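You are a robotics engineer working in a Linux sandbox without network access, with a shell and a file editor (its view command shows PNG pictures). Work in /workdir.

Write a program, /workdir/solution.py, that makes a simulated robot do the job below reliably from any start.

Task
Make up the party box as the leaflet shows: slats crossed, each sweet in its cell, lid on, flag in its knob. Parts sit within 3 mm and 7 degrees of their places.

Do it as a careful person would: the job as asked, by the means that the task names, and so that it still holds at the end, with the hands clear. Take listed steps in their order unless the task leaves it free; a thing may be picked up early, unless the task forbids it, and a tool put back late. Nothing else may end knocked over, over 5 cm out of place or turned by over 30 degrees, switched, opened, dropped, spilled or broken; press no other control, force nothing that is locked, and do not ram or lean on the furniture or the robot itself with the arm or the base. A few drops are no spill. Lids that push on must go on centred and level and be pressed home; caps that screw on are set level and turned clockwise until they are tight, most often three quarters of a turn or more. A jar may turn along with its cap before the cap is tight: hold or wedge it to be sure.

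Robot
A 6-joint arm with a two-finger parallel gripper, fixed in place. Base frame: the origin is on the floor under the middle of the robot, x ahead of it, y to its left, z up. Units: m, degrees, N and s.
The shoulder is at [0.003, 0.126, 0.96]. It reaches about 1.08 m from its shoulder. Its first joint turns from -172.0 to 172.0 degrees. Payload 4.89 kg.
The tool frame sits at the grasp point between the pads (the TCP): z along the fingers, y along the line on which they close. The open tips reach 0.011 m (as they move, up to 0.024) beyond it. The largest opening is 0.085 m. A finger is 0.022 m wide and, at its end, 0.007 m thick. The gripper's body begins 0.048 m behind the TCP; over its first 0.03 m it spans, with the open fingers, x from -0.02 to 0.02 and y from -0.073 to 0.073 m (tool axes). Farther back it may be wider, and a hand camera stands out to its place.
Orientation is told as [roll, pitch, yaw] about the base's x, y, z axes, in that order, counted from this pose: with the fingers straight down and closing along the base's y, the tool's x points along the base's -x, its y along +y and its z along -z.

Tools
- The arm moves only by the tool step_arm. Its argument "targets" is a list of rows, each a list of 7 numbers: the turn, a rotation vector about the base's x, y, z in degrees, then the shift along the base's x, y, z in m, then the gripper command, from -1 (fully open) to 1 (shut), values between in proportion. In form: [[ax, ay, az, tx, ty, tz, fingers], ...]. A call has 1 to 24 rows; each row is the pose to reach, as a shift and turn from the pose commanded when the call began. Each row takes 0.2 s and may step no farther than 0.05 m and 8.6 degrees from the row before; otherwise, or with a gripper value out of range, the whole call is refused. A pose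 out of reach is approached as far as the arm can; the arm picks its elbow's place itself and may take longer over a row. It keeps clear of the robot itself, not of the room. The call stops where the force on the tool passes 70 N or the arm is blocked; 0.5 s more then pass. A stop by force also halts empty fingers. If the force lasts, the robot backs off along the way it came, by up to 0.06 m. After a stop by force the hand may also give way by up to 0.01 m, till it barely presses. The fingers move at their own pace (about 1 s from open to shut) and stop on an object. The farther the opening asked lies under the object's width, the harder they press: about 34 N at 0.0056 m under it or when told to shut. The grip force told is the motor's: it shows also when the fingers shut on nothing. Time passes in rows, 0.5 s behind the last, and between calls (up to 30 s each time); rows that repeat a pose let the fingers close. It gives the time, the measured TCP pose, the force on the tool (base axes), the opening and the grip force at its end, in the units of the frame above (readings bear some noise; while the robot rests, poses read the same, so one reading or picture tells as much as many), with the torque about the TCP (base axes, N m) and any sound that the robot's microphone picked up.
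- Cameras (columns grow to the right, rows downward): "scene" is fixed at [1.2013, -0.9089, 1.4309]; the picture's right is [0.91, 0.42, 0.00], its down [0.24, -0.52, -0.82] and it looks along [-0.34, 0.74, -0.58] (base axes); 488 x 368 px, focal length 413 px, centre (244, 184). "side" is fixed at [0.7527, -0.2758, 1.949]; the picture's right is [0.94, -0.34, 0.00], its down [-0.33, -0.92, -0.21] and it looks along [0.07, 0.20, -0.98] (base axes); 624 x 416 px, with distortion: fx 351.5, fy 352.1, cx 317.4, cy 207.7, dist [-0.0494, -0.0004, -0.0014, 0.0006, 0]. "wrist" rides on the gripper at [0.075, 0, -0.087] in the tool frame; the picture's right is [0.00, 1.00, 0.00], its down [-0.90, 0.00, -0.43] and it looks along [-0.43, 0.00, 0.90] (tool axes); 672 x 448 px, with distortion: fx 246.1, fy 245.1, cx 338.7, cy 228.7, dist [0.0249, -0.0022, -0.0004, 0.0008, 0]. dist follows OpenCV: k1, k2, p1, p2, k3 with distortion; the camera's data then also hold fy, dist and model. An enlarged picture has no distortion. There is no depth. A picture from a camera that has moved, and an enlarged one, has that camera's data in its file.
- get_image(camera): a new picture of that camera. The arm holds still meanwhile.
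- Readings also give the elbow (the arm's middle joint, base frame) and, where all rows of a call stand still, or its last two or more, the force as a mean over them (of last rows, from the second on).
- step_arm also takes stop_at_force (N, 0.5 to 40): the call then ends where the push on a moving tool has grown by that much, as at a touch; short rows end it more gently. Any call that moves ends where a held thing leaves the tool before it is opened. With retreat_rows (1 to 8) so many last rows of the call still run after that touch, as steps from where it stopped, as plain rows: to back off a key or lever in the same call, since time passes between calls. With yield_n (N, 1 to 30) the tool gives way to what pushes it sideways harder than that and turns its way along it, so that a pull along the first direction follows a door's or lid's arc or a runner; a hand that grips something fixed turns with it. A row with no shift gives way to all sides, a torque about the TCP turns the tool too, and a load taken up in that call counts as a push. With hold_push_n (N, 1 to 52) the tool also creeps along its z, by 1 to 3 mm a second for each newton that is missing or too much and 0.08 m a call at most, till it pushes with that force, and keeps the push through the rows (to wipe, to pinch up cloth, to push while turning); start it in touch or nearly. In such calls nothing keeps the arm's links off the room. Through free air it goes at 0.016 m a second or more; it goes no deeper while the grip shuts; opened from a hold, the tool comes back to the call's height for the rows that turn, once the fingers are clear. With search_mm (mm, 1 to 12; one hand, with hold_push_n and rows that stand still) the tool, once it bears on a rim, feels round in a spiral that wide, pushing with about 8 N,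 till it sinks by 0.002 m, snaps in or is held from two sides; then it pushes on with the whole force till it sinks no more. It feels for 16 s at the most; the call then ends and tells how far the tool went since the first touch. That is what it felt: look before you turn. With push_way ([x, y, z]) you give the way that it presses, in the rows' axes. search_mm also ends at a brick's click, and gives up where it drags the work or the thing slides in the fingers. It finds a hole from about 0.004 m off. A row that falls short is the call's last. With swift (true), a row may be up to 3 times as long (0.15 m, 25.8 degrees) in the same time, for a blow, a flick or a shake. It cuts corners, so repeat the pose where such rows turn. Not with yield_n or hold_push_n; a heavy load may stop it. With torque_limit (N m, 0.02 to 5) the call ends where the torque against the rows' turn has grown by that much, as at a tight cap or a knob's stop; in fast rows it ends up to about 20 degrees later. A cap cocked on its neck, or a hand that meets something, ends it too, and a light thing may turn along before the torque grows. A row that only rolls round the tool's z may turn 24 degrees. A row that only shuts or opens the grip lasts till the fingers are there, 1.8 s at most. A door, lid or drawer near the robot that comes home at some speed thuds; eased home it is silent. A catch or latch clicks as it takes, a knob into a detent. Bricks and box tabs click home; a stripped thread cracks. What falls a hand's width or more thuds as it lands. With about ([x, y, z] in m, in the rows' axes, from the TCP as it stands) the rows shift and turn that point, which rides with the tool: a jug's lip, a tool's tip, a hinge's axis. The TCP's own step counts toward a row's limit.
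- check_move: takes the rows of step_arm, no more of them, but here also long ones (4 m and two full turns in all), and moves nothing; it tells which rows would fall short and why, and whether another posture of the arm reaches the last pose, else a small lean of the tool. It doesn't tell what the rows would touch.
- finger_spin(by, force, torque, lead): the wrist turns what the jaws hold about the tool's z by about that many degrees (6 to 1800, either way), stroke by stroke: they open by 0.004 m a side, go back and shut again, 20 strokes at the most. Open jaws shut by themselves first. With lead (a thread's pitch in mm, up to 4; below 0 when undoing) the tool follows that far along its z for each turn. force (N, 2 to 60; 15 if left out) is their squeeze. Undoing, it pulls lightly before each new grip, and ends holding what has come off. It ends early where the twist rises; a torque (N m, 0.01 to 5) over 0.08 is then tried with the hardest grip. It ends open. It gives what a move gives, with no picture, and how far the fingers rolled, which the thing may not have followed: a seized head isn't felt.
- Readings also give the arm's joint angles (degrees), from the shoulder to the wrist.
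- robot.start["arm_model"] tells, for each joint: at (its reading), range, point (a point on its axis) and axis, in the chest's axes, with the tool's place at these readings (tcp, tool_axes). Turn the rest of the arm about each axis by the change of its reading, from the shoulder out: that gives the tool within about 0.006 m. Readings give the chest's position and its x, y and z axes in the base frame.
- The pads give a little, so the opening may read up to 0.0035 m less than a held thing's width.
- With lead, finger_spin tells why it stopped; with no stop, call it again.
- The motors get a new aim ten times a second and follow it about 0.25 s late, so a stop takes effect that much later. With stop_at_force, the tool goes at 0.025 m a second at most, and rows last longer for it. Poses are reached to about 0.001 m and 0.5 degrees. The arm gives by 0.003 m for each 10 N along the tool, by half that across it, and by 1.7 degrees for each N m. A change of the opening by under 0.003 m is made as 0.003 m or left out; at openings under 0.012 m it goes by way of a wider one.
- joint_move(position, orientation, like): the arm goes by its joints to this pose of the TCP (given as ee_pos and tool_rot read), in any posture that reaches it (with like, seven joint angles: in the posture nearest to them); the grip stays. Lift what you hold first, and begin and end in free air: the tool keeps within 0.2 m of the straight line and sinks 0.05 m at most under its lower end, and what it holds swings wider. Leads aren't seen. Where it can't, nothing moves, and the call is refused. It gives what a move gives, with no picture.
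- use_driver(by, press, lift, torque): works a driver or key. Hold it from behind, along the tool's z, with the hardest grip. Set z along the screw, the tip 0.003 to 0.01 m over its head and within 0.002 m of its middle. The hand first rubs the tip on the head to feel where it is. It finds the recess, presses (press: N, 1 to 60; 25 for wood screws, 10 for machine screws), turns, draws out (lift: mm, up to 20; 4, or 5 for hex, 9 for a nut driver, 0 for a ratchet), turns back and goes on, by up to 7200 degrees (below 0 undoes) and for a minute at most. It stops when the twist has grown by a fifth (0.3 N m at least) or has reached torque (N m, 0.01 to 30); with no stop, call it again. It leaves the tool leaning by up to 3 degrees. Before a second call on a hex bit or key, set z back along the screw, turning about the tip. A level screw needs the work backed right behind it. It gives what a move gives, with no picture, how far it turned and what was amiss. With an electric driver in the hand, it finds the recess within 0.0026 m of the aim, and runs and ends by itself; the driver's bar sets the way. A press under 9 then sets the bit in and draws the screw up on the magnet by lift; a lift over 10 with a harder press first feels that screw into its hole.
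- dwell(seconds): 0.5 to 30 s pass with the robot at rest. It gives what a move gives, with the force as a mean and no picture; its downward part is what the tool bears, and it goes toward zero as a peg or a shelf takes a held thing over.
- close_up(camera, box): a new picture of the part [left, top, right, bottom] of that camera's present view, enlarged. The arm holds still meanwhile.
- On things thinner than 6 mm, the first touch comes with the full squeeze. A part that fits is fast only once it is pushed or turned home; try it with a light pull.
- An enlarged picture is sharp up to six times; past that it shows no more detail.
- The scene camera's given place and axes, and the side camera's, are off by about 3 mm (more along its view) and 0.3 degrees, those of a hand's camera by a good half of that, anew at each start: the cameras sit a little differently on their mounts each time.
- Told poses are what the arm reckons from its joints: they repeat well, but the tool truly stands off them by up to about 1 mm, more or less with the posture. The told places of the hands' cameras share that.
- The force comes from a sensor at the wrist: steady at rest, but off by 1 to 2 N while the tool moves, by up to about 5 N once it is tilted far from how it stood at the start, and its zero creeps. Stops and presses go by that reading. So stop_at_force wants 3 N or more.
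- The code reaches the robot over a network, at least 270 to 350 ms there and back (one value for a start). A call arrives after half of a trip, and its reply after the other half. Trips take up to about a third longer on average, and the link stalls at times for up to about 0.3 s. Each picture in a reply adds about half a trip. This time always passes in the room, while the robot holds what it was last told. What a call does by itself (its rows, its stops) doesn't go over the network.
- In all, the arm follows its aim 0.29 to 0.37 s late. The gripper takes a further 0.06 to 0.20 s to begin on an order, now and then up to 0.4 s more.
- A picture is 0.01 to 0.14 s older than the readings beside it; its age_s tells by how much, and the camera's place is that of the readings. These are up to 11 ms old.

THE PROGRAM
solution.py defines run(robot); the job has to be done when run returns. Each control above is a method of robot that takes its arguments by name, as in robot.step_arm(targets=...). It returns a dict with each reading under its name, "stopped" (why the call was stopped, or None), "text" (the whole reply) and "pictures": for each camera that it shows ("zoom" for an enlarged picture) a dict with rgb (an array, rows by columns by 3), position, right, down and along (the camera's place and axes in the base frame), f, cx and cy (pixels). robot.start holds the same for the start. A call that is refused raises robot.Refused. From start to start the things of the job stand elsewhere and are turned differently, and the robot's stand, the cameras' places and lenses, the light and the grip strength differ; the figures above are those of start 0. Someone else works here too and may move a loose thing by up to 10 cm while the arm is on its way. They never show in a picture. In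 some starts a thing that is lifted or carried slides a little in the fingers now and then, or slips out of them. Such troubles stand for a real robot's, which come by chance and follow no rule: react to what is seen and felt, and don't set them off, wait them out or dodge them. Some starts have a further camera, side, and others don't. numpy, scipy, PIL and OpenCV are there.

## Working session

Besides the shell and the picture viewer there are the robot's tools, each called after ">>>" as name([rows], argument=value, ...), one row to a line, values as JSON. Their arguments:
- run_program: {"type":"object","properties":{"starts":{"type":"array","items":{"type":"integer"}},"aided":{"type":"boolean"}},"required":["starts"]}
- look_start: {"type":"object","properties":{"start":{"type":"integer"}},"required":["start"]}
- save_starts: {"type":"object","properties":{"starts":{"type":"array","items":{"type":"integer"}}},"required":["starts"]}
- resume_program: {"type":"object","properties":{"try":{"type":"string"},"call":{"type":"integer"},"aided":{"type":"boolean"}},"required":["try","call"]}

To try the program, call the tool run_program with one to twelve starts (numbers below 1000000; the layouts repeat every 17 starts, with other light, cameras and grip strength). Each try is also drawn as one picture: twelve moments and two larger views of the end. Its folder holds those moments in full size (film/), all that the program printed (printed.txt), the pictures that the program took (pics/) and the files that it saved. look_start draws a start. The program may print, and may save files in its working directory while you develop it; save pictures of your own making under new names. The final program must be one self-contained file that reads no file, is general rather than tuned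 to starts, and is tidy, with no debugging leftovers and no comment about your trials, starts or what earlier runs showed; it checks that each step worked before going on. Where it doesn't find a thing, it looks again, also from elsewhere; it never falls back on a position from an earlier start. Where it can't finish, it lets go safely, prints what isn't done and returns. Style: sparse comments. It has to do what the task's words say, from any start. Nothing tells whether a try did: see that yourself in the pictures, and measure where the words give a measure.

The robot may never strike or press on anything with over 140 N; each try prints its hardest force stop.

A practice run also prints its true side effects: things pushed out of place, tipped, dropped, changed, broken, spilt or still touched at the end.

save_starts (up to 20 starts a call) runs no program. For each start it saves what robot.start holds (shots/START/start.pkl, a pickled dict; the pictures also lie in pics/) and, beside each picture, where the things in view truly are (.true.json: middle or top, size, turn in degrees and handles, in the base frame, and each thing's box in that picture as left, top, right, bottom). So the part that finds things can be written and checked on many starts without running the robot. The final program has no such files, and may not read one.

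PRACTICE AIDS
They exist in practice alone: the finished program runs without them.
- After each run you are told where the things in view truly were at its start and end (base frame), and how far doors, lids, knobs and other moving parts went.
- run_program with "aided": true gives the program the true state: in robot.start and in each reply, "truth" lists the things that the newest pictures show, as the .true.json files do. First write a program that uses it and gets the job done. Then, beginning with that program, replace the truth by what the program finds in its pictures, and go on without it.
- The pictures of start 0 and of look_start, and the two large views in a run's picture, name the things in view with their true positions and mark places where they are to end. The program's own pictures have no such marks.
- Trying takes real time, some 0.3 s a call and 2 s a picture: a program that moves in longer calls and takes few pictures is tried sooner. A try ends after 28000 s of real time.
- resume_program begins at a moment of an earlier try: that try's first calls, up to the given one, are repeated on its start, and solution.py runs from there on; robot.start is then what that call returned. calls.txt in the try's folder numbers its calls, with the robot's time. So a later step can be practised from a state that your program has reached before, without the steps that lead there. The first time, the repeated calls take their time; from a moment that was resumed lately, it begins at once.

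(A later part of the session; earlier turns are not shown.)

```bash
cd /workdir; cut -c1-260 runs/018_start3/log.txt | head -90
```

```text
[13] survey 17 leaf 0.60 | box 0.90 | lid 0.62 | flag 0.65 T9 | slat 0.79 | slat 0.78 T171 | slat 0.78 | slat 0.73 | choc 0.81 | choc 0.79 | choc 0.77 | choc 0.65 | coco 0.78 | coco 0.73 | stra 0.74 | fudg 0.66 | fudg 0.54
[20] calib [-1.7 -0.8 -0.4] board z 0.7528 box e0.3,-0.3,0.8 y-0.1 t0/0 m0.88
[24]  box box e-0.1,-0.5,0.5 y-0.1 t0/0 m0.89
[28]  insp slat e-0.2,-0.3,1.1 y-0.0 t0/0 m0.87 n1.1
[28] == slat [0.76  0.205 0.765] T0 -> 1 [ 0.797 -0.13   0.77 ] yaw -0,90 tilt 0,0 w0.003 c1.3 t=90
[34]  pick slat e0.1,-0.2,1.1 y-0.1 t0/0 m0.70 w 0.0029 30.7
[36]  sight slat e0.3,0.8,1.7 y-0.1 t1/0 m0.68 d [-0.1  0.   1. ] 1.0 box e0.3,0.3,0.5 y0.0 t0/0 m0.85
[39]  lower 1.7 [0.1, 0.5, 1.1]
[45]  box box e0.3,-0.1,0.6 y-0.2 t0/0 m0.87 slat e0.2,0.1,0.6 y-0.2 t0/0 m0.87 off1:-0.1,0.1,0.5
[49]  insp slat e0.1,-0.2,0.7 y-0.0 t0/0 m0.86 n0.7
[49] == slat [0.76  0.165 0.765] T0 -> 0 [ 0.853 -0.129  0.77 ] yaw -0,90 tilt -0,0 w0.003 c1.4 t=143
[55]  pick slat e0.1,-0.1,0.7 y-0.0 t0/0 m0.72 w 0.0029 30.9
[57]  sight slat e0.1,0.1,1.4 y-0.2 t1/0 m0.66 d [-0.4  0.  -0.8] 0.6 box e0.2,0.2,0.4 y-0.1 t0/0 m0.82
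[60]  lower 1.8 [0.2, 0.0, 1.4]
[66]  box box e0.1,-0.2,0.5 y0.1 t0/0 m0.85 slat e-0.5,0.6,0.4 y-0.3 t0/0 m0.88 off0:0.4,-0.3,0.4
[70]  insp slat e0.3,0.1,1.2 y-0.0 t180/180 m0.86 n1.5
[70] == slat [0.76  0.245 0.765] T180 -> 2 [ 0.825 -0.1    0.77 ] yaw -0,0 tilt 0,0 w0.003 c0.5 t=197
[76]  pick slat e-0.6,-0.3,1.2 y-0.1 t180/180 m0.68 w 0.0029 30.6
[78]  sight slat e-0.1,-0.1,4.9 y-0.1 t179/180 m0.68 d [-0.8 -0.  -3.6] 0.7 box e0.3,-0.4,0.5 y0.0 t0/0 m0.83
[81]  lower 4.9 [-0.2, 1.1, 0.9]
[87]  box box e0.6,0.7,0.7 y-0.2 t0/0 m0.84 slat e-1.0,-0.4,0.5 y-0.1 t180/180 m0.84 off2:-1.7,-0.1,0.2
[91]  insp slat e-0.3,-0.1,0.6 y-0.0 t180/180 m0.82 n1.2
[91] == slat [0.76  0.285 0.765] T180 -> 3 [ 0.827 -0.156  0.77 ] yaw -0,-0 tilt 0,0 w0.003 c0.2 t=249
[97]  pick slat e0.5,-0.1,0.6 y-0.0 t180/180 m0.71 w 0.0029 31.0
[99]  sight slat e0.7,-0.4,5.3 y-0.1 t180/180 m0.68 d [-0.  -0.  -4.3] 0.4 box e0.8,0.2,0.7 y-0.0 t0/0 m0.81
[102]  lower 4.6 [-0.3, 0.6, 1.8]
[108]  box box e-0.1,-0.1,0.9 y0.2 t0/0 m0.83 slat e-1.9,-0.2,0.3 y-0.0 t180/180 m0.86 off3:-1.9,-0.1,-0.2
[112]  insp choco e0.6,0.6,-0.7 t0/0 m0.82 
[116]  insp choco e0.4,-0.4,-0.3 t0/0 m0.84 
[116] == chocolate [0.75  0.35  0.756] T0 -> 5 [ 0.884 -0.185  0.798] yaw -70,-90 tilt 0,0 w0.037 c1.6 t=325
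[122]  pick choco e0.4,-1.2,-0.7 t0/0 m0.71 w 0.036 20.3
[124]  sight choco e0.1,-1.4,-2.1 t0/0 m0.50 d [-0.8  0.1  1.3] 0.0 box e-0.5,-0.4,-0.1 y-0.0 t0/0 m0.70
[126]  lower -0.4 [0.0, 0.7, 0.5]
[132]  box box e-0.2,0.3,0.4 y-0.2 t0/0 m0.84 choco e-0.3,-0.4,-0.8 t0/0 m0.75 off5:0.1,1.5,-0.8
[136]  insp choco e-0.2,0.3,-0.1 t0/0 m0.86 
[136] == chocolate [0.68  0.025 0.769] T0 -> 4 [ 0.883 -0.073  0.797] yaw 105,90 tilt 0,0 w0.037 c1.7 t=386
[142]  pick choco e-0.4,0.9,-0.1 t0/0 m0.77 w 0.0364 21.5
[144]  sight choco e-0.2,2.6,-2.7 t0/0 m0.69 d [-1.   0.   2.6] 0.0 box e-0.2,0.6,-0.2 y-0.0 t0/0 m0.71
[146]  lower 0.0 [-0.2, 0.8, 0.1]
[152]  box box e0.2,-0.1,0.6 y0.2 t0/0 m0.84 choco e0.3,-0.9,-0.1 t0/0 m0.69 off4:1.2,-3.0,-0.1
[156]  insp choco e0.8,0.1,-0.5 t0/0 m0.68 
[156] == chocolate [ 0.884 -0.075  0.774] T0 -> 6 [ 0.77  -0.073  0.779] yaw 30,0 tilt 4,4 w0.027 c11.6 t=439
[163] SETBACK in pick the chocolate could not be gripped ['choco e-0.0,0.2,-0.6 t0/0 m0.71']
[175] survey 17 leaf 0.55 | box 0.87 | lid 0.63 | flag 0.64 | slat 0.77 | slat 0.76 | slat 0.72 | slat 0.70 | choc 0.82 | choc 0.80 | choc 0.80 | choc 0.77 | coco 0.75 | coco 0.60 | stra 0.76 | fudg 0.64 | fudg 0.53
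[179]  box box e0.1,-0.1,0.7 y0.1 t0/0 m0.86 slat e-2.8,-0.5,0.4 y0.0 t180/180 m0.81 off3:-2.9,-0.4,0.2 slat e-1.1,0.2,0.5 y0.2 t180/180 m0.82 off2:-1.1,0.3,0.4 slat e0.0,0.3,0.6 y0.2 t180/0 m0.81 off0:0.9,0.4,0.4 slat e0.2,2.2,0.8 y0.2 t180/0 m0.83 off1:0.1,2
[183]  insp choco e1.0,0.3,-0.4 t0/0 m0.74 
[183] == chocolate [ 0.884 -0.075  0.775] T0 -> None [0.753 0.272 0.771] yaw 5,-0 tilt 0,0 w0.027 c13.0 t=548
[189] STOP stopped in row 3: the held thing left the tool; the commande
[189] SETBACK in pick it slipped out of the fingers ['choco e1.6,0.4,-0.5 t0/0 m0.71']
[201] survey 17 leaf 0.62 | box 0.85 | lid 0.63 | flag 0.67 T9 | slat 0.79 | slat 0.79 | slat 0.74 | slat 0.74 | choc 0.83 | choc 0.81 | choc 0.80 | choc 0.78 | coco 0.75 | coco 0.73 | stra 0.79 | fudg 0.62 | fudg 0.54
[205]  box box e0.4,0.1,0.7 y0.1 t0/0 m0.83 slat e2.5,0.0,0.9 y0.1 t180/180 m0.84 off3:2.0,-0.1,0.8 slat e2.7,0.4,0.8 y0.1 t180/180 m0.85 off2:2.4,0.3,0.6 slat e0.9,5.0,0.7 y-0.0 t0/0 m0.75 off1:0.5,4.9,0.5 slat e0.8,1.9,0.1 y0.1 t180/0 m0.84 off0:1.4,1.7,-0.1
[209]  insp slat e0.3,3.3,0.1 y0.1 t0/0 m0.82 n0.0
[209] == slat [ 0.798 -0.126  0.77 ] T0 -> 1 [ 0.798 -0.129  0.77 ] yaw -90,-90 tilt -0,0 w0.003 c0.2 t=655
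[215]  pick slat e0.3,2.5,0.2 y0.2 t0/0 m0.64 w 0.0029 30.3
[217]  sight slat e0.0,2.8,3.6 y-0.4 t0/1 m0.48 d [ 0.   0.1 -3.3] 0.0 box e0.3,4.9,-31.9 y-0.6 t0/2 m0.49
[220]  lower 15.6 [-1.6, -0.5, 1.4]
[223]  sight slat e-0.0,1.8,4.9 y0.0 t1/9 m0.50 d [-0.4 -0.1 -1.2] 1.3 box e0.3,3.9,1.1 y-0.6 t0/0 m0.49
[224]  lower 18.6 [-0.1, 1.1, 0.7]
[226] SETBACK in carry_out the slat does not go in []
[238] survey 17 leaf 0.57 | box 0.83 | lid 0.65 | flag 0.74 | slat 0.85 | slat 0.83 | slat 0.77 T170 | slat 0.68 | choc 0.84 | choc 0.82 | choc 0.79 | choc 0.74 | coco 0.78 | coco 0.75 | stra 0.79 | fudg 0.65 | fudg 0.59
[242]  box box e0.2,0.6,0.6 y-0.0 t0/0 m0.82 slat e0.1,-0.2,0.8 y0.0 t172/172 m0.89 off2:0.3,3.2,15.7 slat e0.0,0.3,1.1 y0.5 t172/172 m0.90 off3:0.3,1.7,14.9 slat e0.3,-2.4,6.2 y-0.2 t161/9 m0.73 off1:-0.9,2.5,19.1 slat e-0.9,3.0,5.2 y-0.2 t1/0 m0.81 off0:-1.2
[246]  insp slat e-1.1,3.1,7.2 y-0.4 t2/0 m0.79 n0.0
[246] == slat [ 0.854 -0.127  0.777] T2 -> 0 [ 0.855 -0.131  0.77 ] yaw -89,-89 tilt 2,0 w0.003 c0.3 t=752
[252]  pick slat e0.1,5.4,7.2 y-0.1 t2/0 m0.63 w 0.0029 30.7
[254]  sight slat e-0.3,6.3,7.4 y0.3 t0/2 m0.46 d [0. 0. 0.] 0.3 box e-0.3,-0.9,0.4 y-0.1 t0/0 m0.63
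[256] FORCE [0.2, 3.4, 18.1] [0.8557, -0.1321, 0.8195]
[257]  lower 17.1 [-0.1, 1.9, 1.5]
[260]  sight slat e0.1,7.4,3.9 y0.4 t3/11 m0.59 d [-0.2  0.   0. ] -1.4 box e-0.3,0.1,0.4 y-0.1 t0/0 m0.63
[261]  lower 9.1 [0.0, 1.0, 1.0]
[263] SETBACK in carry_out the slat does not go in []
[275] survey 17 leaf 0.60 | box 0.83 | lid 0.63 | flag 0.72 T9 | slat 0.87 | slat 0.83 | slat 0.78 T170 | slat 0.77 | choc 0.80 | choc 0.79 | choc 0.77 | choc 0.76 | coco 0.78 | coco 0.74 | stra 0.73 | fudg 0.64 | fudg 0.59
[279]  box box e-0.5,0.2,0.4 y-0.3 t0/0 m0.85 slat e0.6,0.1,0.9 y-0.3 t176/175 m0.88 off2:0.4,-0.1,12.1 slat e-0.0,0.5,0.3 y-0.1 t175/175 m0.89 off3:-0.9,-0.6,15.4 slat e0.1,1.0,-0.3 y0.2 t170/9 m0.85 off0:0.6,-0.5,12.8 slat e-0.1,-0.8,6.2 y-0.5 t170/6 m0.74 o
[279] SETBACK in next_plan no way to move the slat []
[291] survey 17 leaf 0.60 | box 0.86 | lid 0.63 | flag 0.69 T9 | slat 0.84 | slat 0.83 | slat 0.80 T171 | slat 0.79 | choc 0.80 | choc 0.77 | choc 0.77 | choc 0.76 | coco 0.77 | coco 0.70 | stra 0.83 | fudg 0.64 | fudg 0.55
[295]  box box e-0.6,-0.1,0.2 y-0.3 t0/0 m0.84 slat e0.7,0.1,0.5 y-0.3 t176/175 m0.84 off2:0.6,0.2,11.8 slat e0.3,0.4,-0.4 y-0.1 t175/175 m0.84 off3:-0.4,-0.5,14.9 slat e-0.1,1.0,0.4 y0.4 t171/9 m0.86 off0:0.5,-0.2,13.7 slat e-0.3,-0.5,-0.3 y-0.3 t174/6 m0.84 
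[295] SETBACK in next_plan no way to move the slat []
[307] survey 17 leaf 0.62 | box 0.84 | lid 0.68 | flag 0.67 T9 | slat 0.84 | slat 0.84 T171 | slat 0.81 | slat 0.80 | choc 0.80 | choc 0.77 | choc 0.76 | choc 0.73 | coco 0.76 | coco 0.69 | stra 0.76 | fudg 0.68 | fudg 0.55
[311]  box box e-0.4,-0.2,0.8 y-0.3 t0/0 m0.83 slat e0.4,0.4,0.3 y-0.1 t175/175 m0.85 off3:-0.6,-0.4,15.0 slat e0.0,0.9,1.3 y0.4 t9/9 m0.85 off0:0.4,-0.2,14.0 slat e0.8,0.0,0.9 y-0.3 t176/175 m0.84 off2:0.5,0.2,11.7 slat e-0.1,-0.6,0.5 y-0.3 t174/6 m0.82 off1:
[315]  insp slat e-0.0,0.8,0.7 y0.5 t171/9 m0.88 n0.0
[315] SETBACK in next_plan no way to move the slat []
[327] survey 17 leaf 0.63 | box 0.86 | lid 0.63 | flag 0.70 | slat 0.85 | slat 0.84 | slat 0.81 T171 | slat 0.77 | choc 0.82 | choc 0.81 | choc 0.77 | choc 0.76 | coco 0.77 | coco 0.74 | stra 0.81 | fudg 0.63 | fudg 0.57
[331]  box box e-0.4,-0.2,0.6 y-0.3 t0/0 m0.84 slat e0.2,0.5,0.5 y-0.1 t175/175 m0.87 off3:-0.7,-0.3,15.3 slat e0.3,0.0,1.1 y-0.3 t176/175 m0.83 off2:0.0,0.2,11.9 slat e-0.2,0.9,1.0 y0.4 t171/9 m0.86 off0:0.2,-0.2,13.9 slat e-0.1,0.2,0.5 y-0.3 t174/6 m0.83 off
[331] SETBACK in next_plan no way to move the slat []
[343] survey 17 leaf 0.60 | box 0.84 | lid 0.67 | flag 0.68 T9 | slat 0.84 | slat 0.81 T170 | slat 0.81 | slat 0.78 | choc 0.81 | choc 0.79 | choc 0.78 | choc 0.73 | coco 0.78 | coco 0.72 | stra 0.77 | fudg 0.68 | fudg 0.60
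[347]  box box e-0.5,-0.2,0.8 y-0.4 t0/0 m0.82 slat e0.5,-0.0,1.3 y-0.3 t176/175 m0.84 off2:0.2,0.2,12.0 slat e-0.4,1.3,1.7 y0.5 t171/9 m0.84 off0:0.1,0.2,14.4 slat e0.0,0.5,0.7 y-0.0 t175/175 m0.87 off3:-0.8,-0.3,15.4 slat e0.0,-1.0,1.3 y-0.2 t174/6 m0.83 off
[347] SETBACK in next_plan no way to move the slat []
[359] survey 17 leaf 0.57 | box 0.86 | lid 0.64 | flag 0.69 T10 | slat 0.83 | slat 0.81 | slat 0.79 T10 | slat 0.74 | choc 0.84 | choc 0.80 | choc 0.76 | choc 0.74 | coco 0.72 | coco 0.69 | stra 0.78 | fudg 0.64 | fudg 0.54
[363]  box box e-0.4,-0.2,0.7 y-0.4 t0/0 m0.84 slat e0.4,0.6,0.9 y-0.1 t175/175 m0.87 off3:-0.6,-0.3,15.7 slat e0.8,0.0,1.4 y-0.3 t175/175 m0.84 off2:0.5,0.2,12.2 slat e-0.1,0.8,0.7 y0.5 t9/9 m0.86 off0:0.3,-0.3,13.5 slat e-0.0,0.2,0.4 y-0.3 t174/6 m0.85 off1:
[367]  insp slat e0.0,1.0,1.1 y0.5 t9/9 m0.86 n0.1
[367] == slat [ 0.855 -0.132  0.784] T9 -> 0 [ 0.855 -0.132  0.77 ] yaw 91,91 tilt -9,0 w0.003 c0.4 t=1272
```

```bash
cd /workdir; sed -n '1,49p;108,137p' runs/018_start3/calls.txt | awk '{printf "%s:%s(%.1f) ", $1, substr($4,1,4), $2-p; p=$2}'; tail -1 runs/018_start3/log.txt; ls -l --time-style=full-iso runs/018_start3/pics | awk '{print $7,$9}' | sed -n '2,200p' | grep png | awk 'NR%12==1' | cut -c1-8,19- | tr '\n' ' '
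```

```text
1:step(1.5) 2:get_(0.4) 3:step(4.7) 4:get_(0.4) 5:step(3.6) 6:get_(0.3) 7:step(3.6) 8:get_(0.3) 9:step(4.8) 10:get_(0.4) 11:step(6.0) 12:step(2.2) 13:get_(0.4) 14:step(30.2) 15:get_(0.4) 16:clos(0.5) 17:step(2.5) 18:get_(0.3) 19:step(5.7) 20:get_(0.3) 21:step(2.6) 22:get_(0.4) 23:step(5.7) 24:get_(0.3) 25:step(5.9) 26:get_(0.4) 27:step(5.7) 28:get_(0.3) 29:step(8.5) 30:get_(0.4) 31:step(1.4) 32:step(2.4) 33:step(1.8) 34:step(2.2) 35:step(4.7) 36:get_(0.4) 37:step(2.5) 38:step(3.8) 39:step(2.3) 40:step(1.6) 41:step(2.0) 42:step(2.3) 43:get_(0.3) 44:step(5.7) 45:get_(0.3) 46:step(4.9) 47:get_(0.4) 48:step(5.6) 49:get_(0.4) 108:get_(143.2) 109:step(14.7) 110:get_(0.4) 111:step(4.4) 112:get_(0.4) 113:step(13.6) 114:get_(0.4) 115:step(4.4) 116:get_(0.4) 117:step(13.4) 118:get_(0.4) 119:step(1.4) 120:step(2.4) 121:step(2.3) 122:step(2.4) 123:step(4.7) 124:get_(0.4) 125:step(2.5) 126:step(3.0) 127:step(1.6) 128:step(2.1) 129:step(2.2) 130:get_(0.4) 131:step(5.7) 132:get_(0.3) 133:step(10.0) 134:get_(0.4) 135:step(4.9) 136:get_(0.3) 137:step(9.6) [516] END [2, 3, 5] t 1805.3 cpu 2597
00:00:00 000_scene.png 00:00:00 026_wrist.png 00:00:00 074_wrist.png 00:00:00 123_wrist.png 00:00:00 167_wrist.png 00:00:00 210_wrist.png 00:00:00 244_wrist.png 00:00:00 284_wrist.png 00:00:00 323_wrist.png 
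```

```bash
cd /workdir && wc -l src/*.py && cat src/a_geo.py src/b_models.py src/c_view.py
```

```text
   82 src/a_geo.py
  157 src/b_models.py
  153 src/c_view.py
  135 src/d_fit.py
  237 src/e_world.py
   93 src/f_arm.py
  236 src/g_plan.py
  327 src/h_job.py
   66 src/z_dev.py
 1486 total
"""Makes up the party box: slats crossed, sweets in their cells, lid on, flag in its knob."""
from collections import namedtuple
from copy import copy
from functools import lru_cache
from itertools import compress, product

import cv2
import numpy as np
from numpy.linalg import inv, norm
from scipy.spatial import ConvexHull
from scipy.spatial.transform import Rotation

X, Y, Z = np.eye(3)
RNG = np.random.default_rng(0)


class Setback(Exception):
    """A step did not work; the scene has to be looked at afresh."""


# ---------------------------------------------------------------- poses (4 x 4 matrices)

def pose(R, p=(0, 0, 0)):
    T = np.eye(4)
    T[:3, :3], T[:3, 3] = R, p
    return T


def shift(x=0.0, y=0.0, z=0.0):
    return pose(np.eye(3), (x, y, z))


def spin(vector):
    return cv2.Rodrigues(np.array(vector, float))[0]


def turn(axis, degrees):
    return pose(spin(axis * np.radians(degrees)))


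def at(T, point):
    return pose(T[:3, :3], point)


def apply(T, points):
    return points @ T[:3, :3].T + T[:3, 3]


def spread(poses, points):
    """The points at each of the poses."""
    return points @ poses[:, :3, :3].transpose(0, 2, 1) + poses[:, None, :3, 3]


def unit(v):
    return v / np.maximum(norm(v, axis=-1, keepdims=True), 1e-12)


def angle(a, b):
    return np.degrees(np.arccos(np.clip(a @ b, -1, 1)))


def heading(v):
    return np.degrees(np.arctan2(v[1], v[0]))


def wrap(degrees, period=360):
    return (degrees + period / 2) % period - period / 2


def level(T):
    return at(turn(Z, heading(T[:3, 0])), T[:3, 3])


DOWN = turn(Y, 180)


@lru_cache(maxsize=4096)
def hand(yaw, tilt=0.0):
    """Tool orientation: fingers down, then tilted about the closing axis (camera sinks if tilt > 0)."""
    return turn(Z, yaw) @ turn(Y, -tilt) @ DOWN


# ---------------------------------------------------------------- shapes

class Part:
    """A convex solid that shows the given colours (none: clear)."""

    def __init__(self, points, colours=''):
        self.points, self.colours = np.array(points, float), tuple(colours.split())
        self.contents = ()
        self.centre = self.points.mean(0)
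        self.hull = hull = ConvexHull(self.points)
        self.planes = np.unique(hull.equations.round(7), axis=0)
        edges = [(np.delete(hull.simplices[f], k), (f, g))
                 for f in range(len(hull.simplices)) for k, g in enumerate(hull.neighbors[f])
                 if g > f and hull.equations[f, :3] @ hull.equations[g, :3] < .9999]
        self.ends = self.points[np.array([e for e, _ in edges])]
        self.sides = np.array([s for _, s in edges])
        self.beads = np.unique(self.wire(.004).round(5), axis=0)

    def distance(self, points):
        heights = points @ self.planes[:, :3].T + self.planes[:, 3]
        if len(self.planes) == 6:
            return norm(np.maximum(heights, 0), axis=1) + np.minimum(heights.max(1), 0)
        return heights.max(1)

    def entry(self, eye, rays):
        """How far along each ray from the eye the solid begins; inf for a miss."""
        height = self.planes[:, :3] @ eye + self.planes[:, 3]
        rate = rays @ self.planes[:, :3].T
        t = -height / np.where(abs(rate) < 1e-12, 1e-12, rate)
        first, last = np.where(rate < 0, t, 0).max(1), np.where(rate >= 0, t, np.inf).min(1)
        return np.where(first < last, first, np.inf)

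    def outline(self, eye, step):
        """Points on the silhouette, about step radians apart, and the outward normals there."""
        facing = self.hull.equations @ np.append(eye, 1) > 0
        ends = self.ends[facing[self.sides[:, 0]] != facing[self.sides[:, 1]]]
        across = np.cross(unit(ends[:, 0] - eye), unit(ends[:, 1] - eye))
        marks = np.append(0, np.cumsum(norm(across, axis=1)))
        count = int(np.clip(marks[-1] / step, 8, 120)) if len(ends) else 0
        s = (np.arange(count) + .5) * marks[-1] / max(count, 1)
        k = np.searchsorted(marks, s) - 1
        points = ends[k, 0] + (ends[k, 1] - ends[k, 0]) * ((s - marks[k]) / np.diff(marks)[k])[:, None]
        normals = unit(across[k])
        return points, normals * np.sign(((points - self.centre) * normals).sum(1))[:, None]

    def wire(self, step):
        return np.vstack([np.linspace(a, b, int(norm(b - a) / step) + 2) for a, b in self.ends])

    def scatter(self, count):
        corners = self.points[self.hull.simplices]
        area = norm(np.cross(corners[:, 1] - corners[:, 0], corners[:, 2] - corners[:, 0]), axis=1)
        k = RNG.choice(len(area), count, p=area / area.sum())
        return np.einsum('ni,nij->nj', RNG.dirichlet([1, 1, 1], count), corners[k]), self.hull.equations[k, :3]


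def block(xs, ys, zs, colours='', T=np.eye(4)):
    return Part(apply(T, np.array(list(product(xs, ys, zs)))), colours)


def lathe(profile, colours, sides=20):
    angles = np.arange(sides) * 2 * np.pi / sides
    return Part([(r * np.cos(a), r * np.sin(a), z) for r, z in profile for a in angles], colours)


def ring(inner, outer, zs, colours):
    return [block((inner, outer), (-outer, outer), zs, colours, turn(Z, a)) for a in (0, 90, 180, 270)]


def both(half):
    return -half, half


def sweet(cup, filling):
    if filling == 'fudge':
        body = lathe([(.0154, -.012), (.0154, .0155)], filling)
    else:
        body = lathe([(.0158 * np.cos(a), .0006 + .0158 * np.sin(a)) for a in np.linspace(-.6, 1.45, 9)], filling)
    case = lathe([(.0135, -.017), (.0186, -.003)], cup)
    case.contents = body.colours
    return [body, case]


LEAFLET_TOP, LEAFLET_LEAN = (-.048, 0, .265), 28.6
LEVEL_KINDS = ('box', 'leaflet')
SHAPES = {
    'board': [block((-.16, .1627), both(.437), (-.0001, 0), 'teal'), block(both(.165), both(.44), (-.012, 0))],
    'box': [block(both(.0962), both(.0962), (0, .0055), 'wood')]
           + ring(.084, .0892, (.0055, .029), 'wood') + ring(.084, .0873, (.029, .032), 'wood'),
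    'slat': [block(both(.0835), both(.0015), (-.012, 0), 'yellow')]
            + [block(xs, both(.0015), (0, .012), 'yellow') for xs in ((-.0835, -.0302), both(.0258), (.0302, .0835))],
    'chocolate': sweet('yellow', 'dark'),
    'coconut': sweet('blue', 'white'),
    'strawberry': sweet('white', 'pink'),
    'fudge': sweet('red', 'fudge'),
    'lid': [lathe([(.012, .0445), (.012, .0675)], 'wood'), block(both(.094), both(.094), (.042, .0445))]
           + ring(.0905, .094, (0, .043), 'wood red blue green orange')
           + ring(.0939, .0941, (.014, .030), 'red blue green orange'),
    'flag': [Part([(s * x, y, z) for x, z in ((0, .081), (.0172, .081), (.0172, .045), (0, .056)) for y in both(.002)], 'red')
             for s in (-1, 1)]
            + [lathe([(.002, 0), (.002, .056)], 'wood', 8), block(both(.019), both(.0017), (.081, .085), 'wood')],
    'stand': [lathe([(.012, 0), (.012, .016)], 'wood fudge')],
    'rack': [block((x - .006, x + .006), both(.009), (-.012, -.0045), 'wood') for x in both(.065)],
    'leaflet': [block(both(.0015), both(.21), (-.296, 0), 'paper', shift(*LEAFLET_TOP) @ turn(Y, -LEAFLET_LEAN)),
                block(both(.0965), both(.21), (0, .005))],
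}


def fingertip(width):
    """How far the fingertips reach beyond the TCP at this opening."""
    return np.sqrt(.057 ** 2 - (width / 2 - .005) ** 2) - .0317


@lru_cache(maxsize=None)
def gripper(width):
    h, t = width / 2, fingertip(width)
    finger = ([(.011, y, z) for y in (h, h + .0066) for z in (t, t - .0375)],
              [(.007, h + .005, t - .006), (.007, h + .011, t - .006), (.0135, h + .031, t - .048), (.0135, h + .001, t - .042)],
              [(.0135, h + .032, t - .048), (.0195, h + .001, t - .04), (.0195, .008, -.075), (.0135, .071, -.085), (.0135, .06, -.095)])
    parts = [Part([(a * x, s * y, z) for x, y, z in link for a in (-1, 1)], 'dark') for link in finger for s in (-1, 1)]
    body = Part([(a * x, s * y, z) for x, y, z in ((.032, .02, -.0625), (.03, .042, -.08), (.0375, .03, -.14))
                 for a in (-1, 1) for s in (-1, 1)], 'dark')
    camera = Part(lathe([(.016, -.03), (.033, -.012), (.033, .012), (.016, .03)], '', 8).points + (.078, 0, -.098))
    return parts + [body, camera]


class Thing:
    def __init__(self, kind, T, parts=None):
        self.kind, self.T, self.parts = kind, T, parts or SHAPES[kind]
        self.corners = np.vstack([part.points for part in self.parts])
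        self.low, self.high = self.corners.min(0), self.corners.max(0)
        self.middle = (self.low + self.high) / 2
        self.radius = norm(self.corners - self.middle, axis=1).max()
        self.match = self.notches = 0.0
        self.inspected = False

    @property
    def p(self):
        return self.T[:3, 3]

    @property
    def tilt(self):
        return angle(self.T[:3, 2], Z)

    @property
    def beads(self):
        return np.vstack([part.beads for part in self.parts])

    def distance(self, points, within=.02):
        """Distance of the points from the surface; beyond `within` only a lower bound."""
        local = apply(inv(self.T), points)
        gap = np.maximum(self.low - local, local - self.high).max(-1)
        near = gap < within
        if near.any():
            gap[near] = np.min([part.distance(local[near]) for part in self.parts], axis=0)
        return gap


# ---------------------------------------------------------------- pictures

SHADES = [
    ('grey', (8, 8, 8), (73, 72, 68), (205, 205, 199)),
    ('white', (110, 108, 98), (206, 207, 196), (254, 254, 254)),
    ('teal', (35, 55, 50), (83, 124, 116), (125, 175, 166), (188, 241, 238)),
    ('wood', (48, 33, 13), (114, 92, 53), (167, 142, 93), (214, 194, 140), (250, 235, 190)),
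    ('wood', (100, 70, 30), (160, 124, 70), (220, 184, 122)),
    ('wood', (140, 128, 98), (235, 224, 190)),
    ('fudge', (80, 48, 16), (157, 114, 56), (211, 170, 94), (251, 210, 128)),
    ('dark', (8, 3, 1), (29, 16, 9), (50, 35, 29), (87, 70, 63)),
    ('yellow', (49, 30, 2), (111, 79, 10), (175, 147, 43), (244, 229, 100), (254, 250, 140)),
    ('yellow', (30, 24, 4), (74, 62, 19), (160, 140, 55)),
    ('yellow', (100, 75, 2), (200, 170, 20)),
    ('blue', (2, 12, 33), (7, 32, 75), (40, 80, 145), (80, 130, 200)),
    ('blue', (20, 30, 55), (60, 85, 125)),
    ('red', (26, 2, 0), (72, 21, 15), (150, 55, 45)),
    ('red', (81, 7, 4), (148, 28, 20), (211, 53, 42)),
    ('pink', (112, 60, 67), (200, 132, 152), (232, 174, 194), (254, 225, 245)),
    ('green', (6, 44, 16), (36, 98, 41), (60, 150, 70)),
    ('orange', (116, 50, 8), (189, 90, 30), (240, 130, 45)),
]
MOUNT = pose(spin(Y * np.radians(-25.48)) @ np.array([Y, -X, Z]).T, (.075, 0, -.0877))


def tone(rgb):
    r, g, b = np.log(np.array(rgb, np.float32) + 12).T
    return np.stack([r - g, b - g, (r + g + b) / 3], -1)


@lru_cache(maxsize=None)
def palette():
    """For every colour name, its probability over a 64 x 64 x 64 grid of RGB values."""
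    grid = tone(255 * ((np.indices((64, 64, 64)).reshape(3, -1).T + .5) / 64) ** 2)
    odds = {}
    for name, *shades in SHADES:
        for a, b in zip(tone(shades[:-1]), tone(shades[1:])):
            nearest = a + np.clip((grid[:, 2:] - a[2]) / (b[2] - a[2]), 0, 1) * (b - a)
            spread = .04 + .08 * norm(nearest[:, :2], axis=1)
            miss = (norm((grid - nearest)[:, :2], axis=1) / spread) ** 2 + ((grid - nearest)[:, 2] / .15) ** 2
            odds[name] = np.maximum(odds.get(name, 0), (1 + miss / 6) ** -4)
    total = sum(odds.values()) + .003
    return {name: (value / total).astype(np.float32) for name, value in odds.items()}


class View:
    def __init__(self, picture, T=None, fixtures=()):
        """T is the camera's pose; fixtures are the things that ride with the camera."""
        self.rgb, self.fixtures = picture['rgb'], list(fixtures)
        self.image = cv2.GaussianBlur(self.rgb.astype(np.float32), (0, 0), .7)
        self.T = pose(np.array([picture[k] for k in ('right', 'down', 'along')]).T, picture['position']) if T is None else T
        self.f = np.array([picture['f'], picture.get('fy', picture['f'])])
        self.centre = np.array([picture['cx'], picture['cy']]) - .5
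        self.dist = np.array(picture.get('dist', np.zeros(5)), float)
        self.size = np.array(self.rgb.shape[1::-1])
        self.index = np.minimum(64 * np.sqrt(self.image / 255), 63).astype(np.int32) @ [4096, 64, 1]
        self.maps = {}
        self.open = 1 - self.cover(self.fixtures)
        self.open[[0, -1]] = self.open[:, [0, -1]] = 0

    def map(self, colours):
        """For each pixel, the probability that it shows one of these colours."""
        if colours not in self.maps:
            self.maps[colours] = sum(self.plain(name) if name in ('white', 'paper') else palette()[name][self.index]
                                     for name in colours)
        return self.maps[colours]

    def plain(self, name):
        """White that is smooth or bright, unlike the speckled table."""
        grey, white = self.image.mean(2), palette()['white'][self.index]
        mean = cv2.blur(grey, (7, 7))
        rough = cv2.erode(np.sqrt(np.maximum(cv2.blur(grey * grey, (7, 7)) - mean ** 2, 0)) / (mean + 10), np.ones((9, 9)))
        if name == 'paper':
            return np.clip(1.5 - rough / .02, 0, 1) * np.clip(4 * white - .8, 0, 1)
        bright = cv2.dilate(cv2.erode(grey, np.ones((5, 5))), np.ones((7, 7)))
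        return np.minimum(1.5 * white, 1) * np.clip(np.maximum(1.6 - rough / .03, (bright - 170) / 30), .1, 1)

    def blank(self, cloth):
        """Leaves out the yellow regions that belong to this cloth."""
        count, labels = cv2.connectedComponents(cv2.dilate((self.map(('yellow',)) > .3).astype(np.uint8), np.ones((5, 5))))
        share = np.bincount(labels.ravel(), self.cover([cloth]).ravel()) / np.bincount(labels.ravel())
        self.open[(share > .3)[labels] & (labels > 0)] = 0

    def without(self, things):
        view = copy(self)
        view.open = self.open & (1 - cv2.dilate(self.cover(things), np.ones((5, 5))))
        return view

    def cell(self, pixels):
        column, row = np.moveaxis(np.clip(pixels + .5, 0, self.size - 1).astype(int), -1, 0)
        return row, column

    @property
    def eye(self):
        return self.T[:3, 3]

    def project(self, points):
        c = (points - self.eye) @ self.T[:3, :3]
        depth = np.maximum(c[..., 2], 1e-3)
        a, b = np.clip(c[..., 0] / depth, -2.5, 2.5), np.clip(c[..., 1] / depth, -2.5, 2.5)
        k1, k2, p1, p2 = self.dist[:4]
        r = a * a + b * b
        k = 1 + r * (k1 + k2 * r) + 2 * (p1 * b + p2 * a)
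        return np.stack([a * k + p2 * r, b * k + p1 * r], -1) * self.f + self.centre

    def rays(self, pixels):
        K = np.array([[self.f[0], 0, self.centre[0]], [0, self.f[1], self.centre[1]], [0, 0, 1]])
        flat = cv2.undistortPoints(np.array(pixels, float)[:, None], K, self.dist)[:, 0]
        return np.c_[flat, np.ones(len(flat))] @ self.T[:3, :3].T

    def cover(self, things):
        """Mask of the pixels that these things take up."""
        mask = np.zeros(self.rgb.shape[:2], np.uint8)
        for thing in things:
            for part in thing.parts:
                points = apply(thing.T, part.beads)
                points = points[(points - self.eye) @ self.T[:3, 2] > .005]
                if part.colours and len(points):
                    cv2.fillConvexPoly(mask, cv2.convexHull(self.project(points).round().astype(np.int32)), 1)
        return mask

    def screened(self, points, things, own=None):
        """Which points lie behind these things, or before a part of the same colour as their own."""
        rays = points - self.eye
        hidden = np.zeros(len(points), bool)
        for thing in things:
            middle = apply(thing.T, thing.middle) - self.eye
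            near = norm(np.cross(unit(rays), middle), axis=1) < thing.radius
            if near.any():
                eye, local = apply(inv(thing.T), self.eye), rays[near] @ thing.T[:3, :3]
                for part in thing.parts:
                    if part.colours and part is not own:
                        alike = own is not None and set(own.colours + own.contents) & set(part.colours + part.contents)
                        hidden[near] |= part.entry(eye, local) < (np.inf if alike else .999)
        return hidden

    def seek(self, pixels, normals, reach, inside):
        """Along each normal, the strongest edge at which the map `inside` falls off: its place and strength."""
        steps = np.arange(-reach - 3, reach + 3.01, .5)
        line = (pixels[:, None] + steps[:, None] * normals[:, None]).astype(np.float32)
        colour, within = (cv2.remap(image, line[..., 0], line[..., 1], cv2.INTER_LINEAR, borderMode=cv2.BORDER_REPLICATE)
                          for image in (self.image, inside))
        slope = norm(colour[:, 2:] - colour[:, :-2], axis=2)
        peak = (slope[:, 3:-3] >= slope[:, 2:-4]) & (slope[:, 3:-3] >= slope[:, 4:-2])
        fall = np.maximum(within[:, :-8], within[:, 2:-6]) - within[:, 8:]
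        strength = peak * np.clip(fall, 0, .6) / .6 * np.minimum(slope[:, 3:-3], 25) ** .5
        rows = np.arange(len(pixels))
        k = np.argmax(strength * np.exp(-.5 * (steps[4:-4] / reach) ** 2), 1)
        a, b, c = (slope[rows, k + i] for i in (2, 3, 4))
        offset = steps[k + 4] + .25 * np.clip((a - c) / np.minimum(a - 2 * b + c, -1e-6), -2, 2)
        return pixels + offset[:, None] * normals, strength[rows, k]
```

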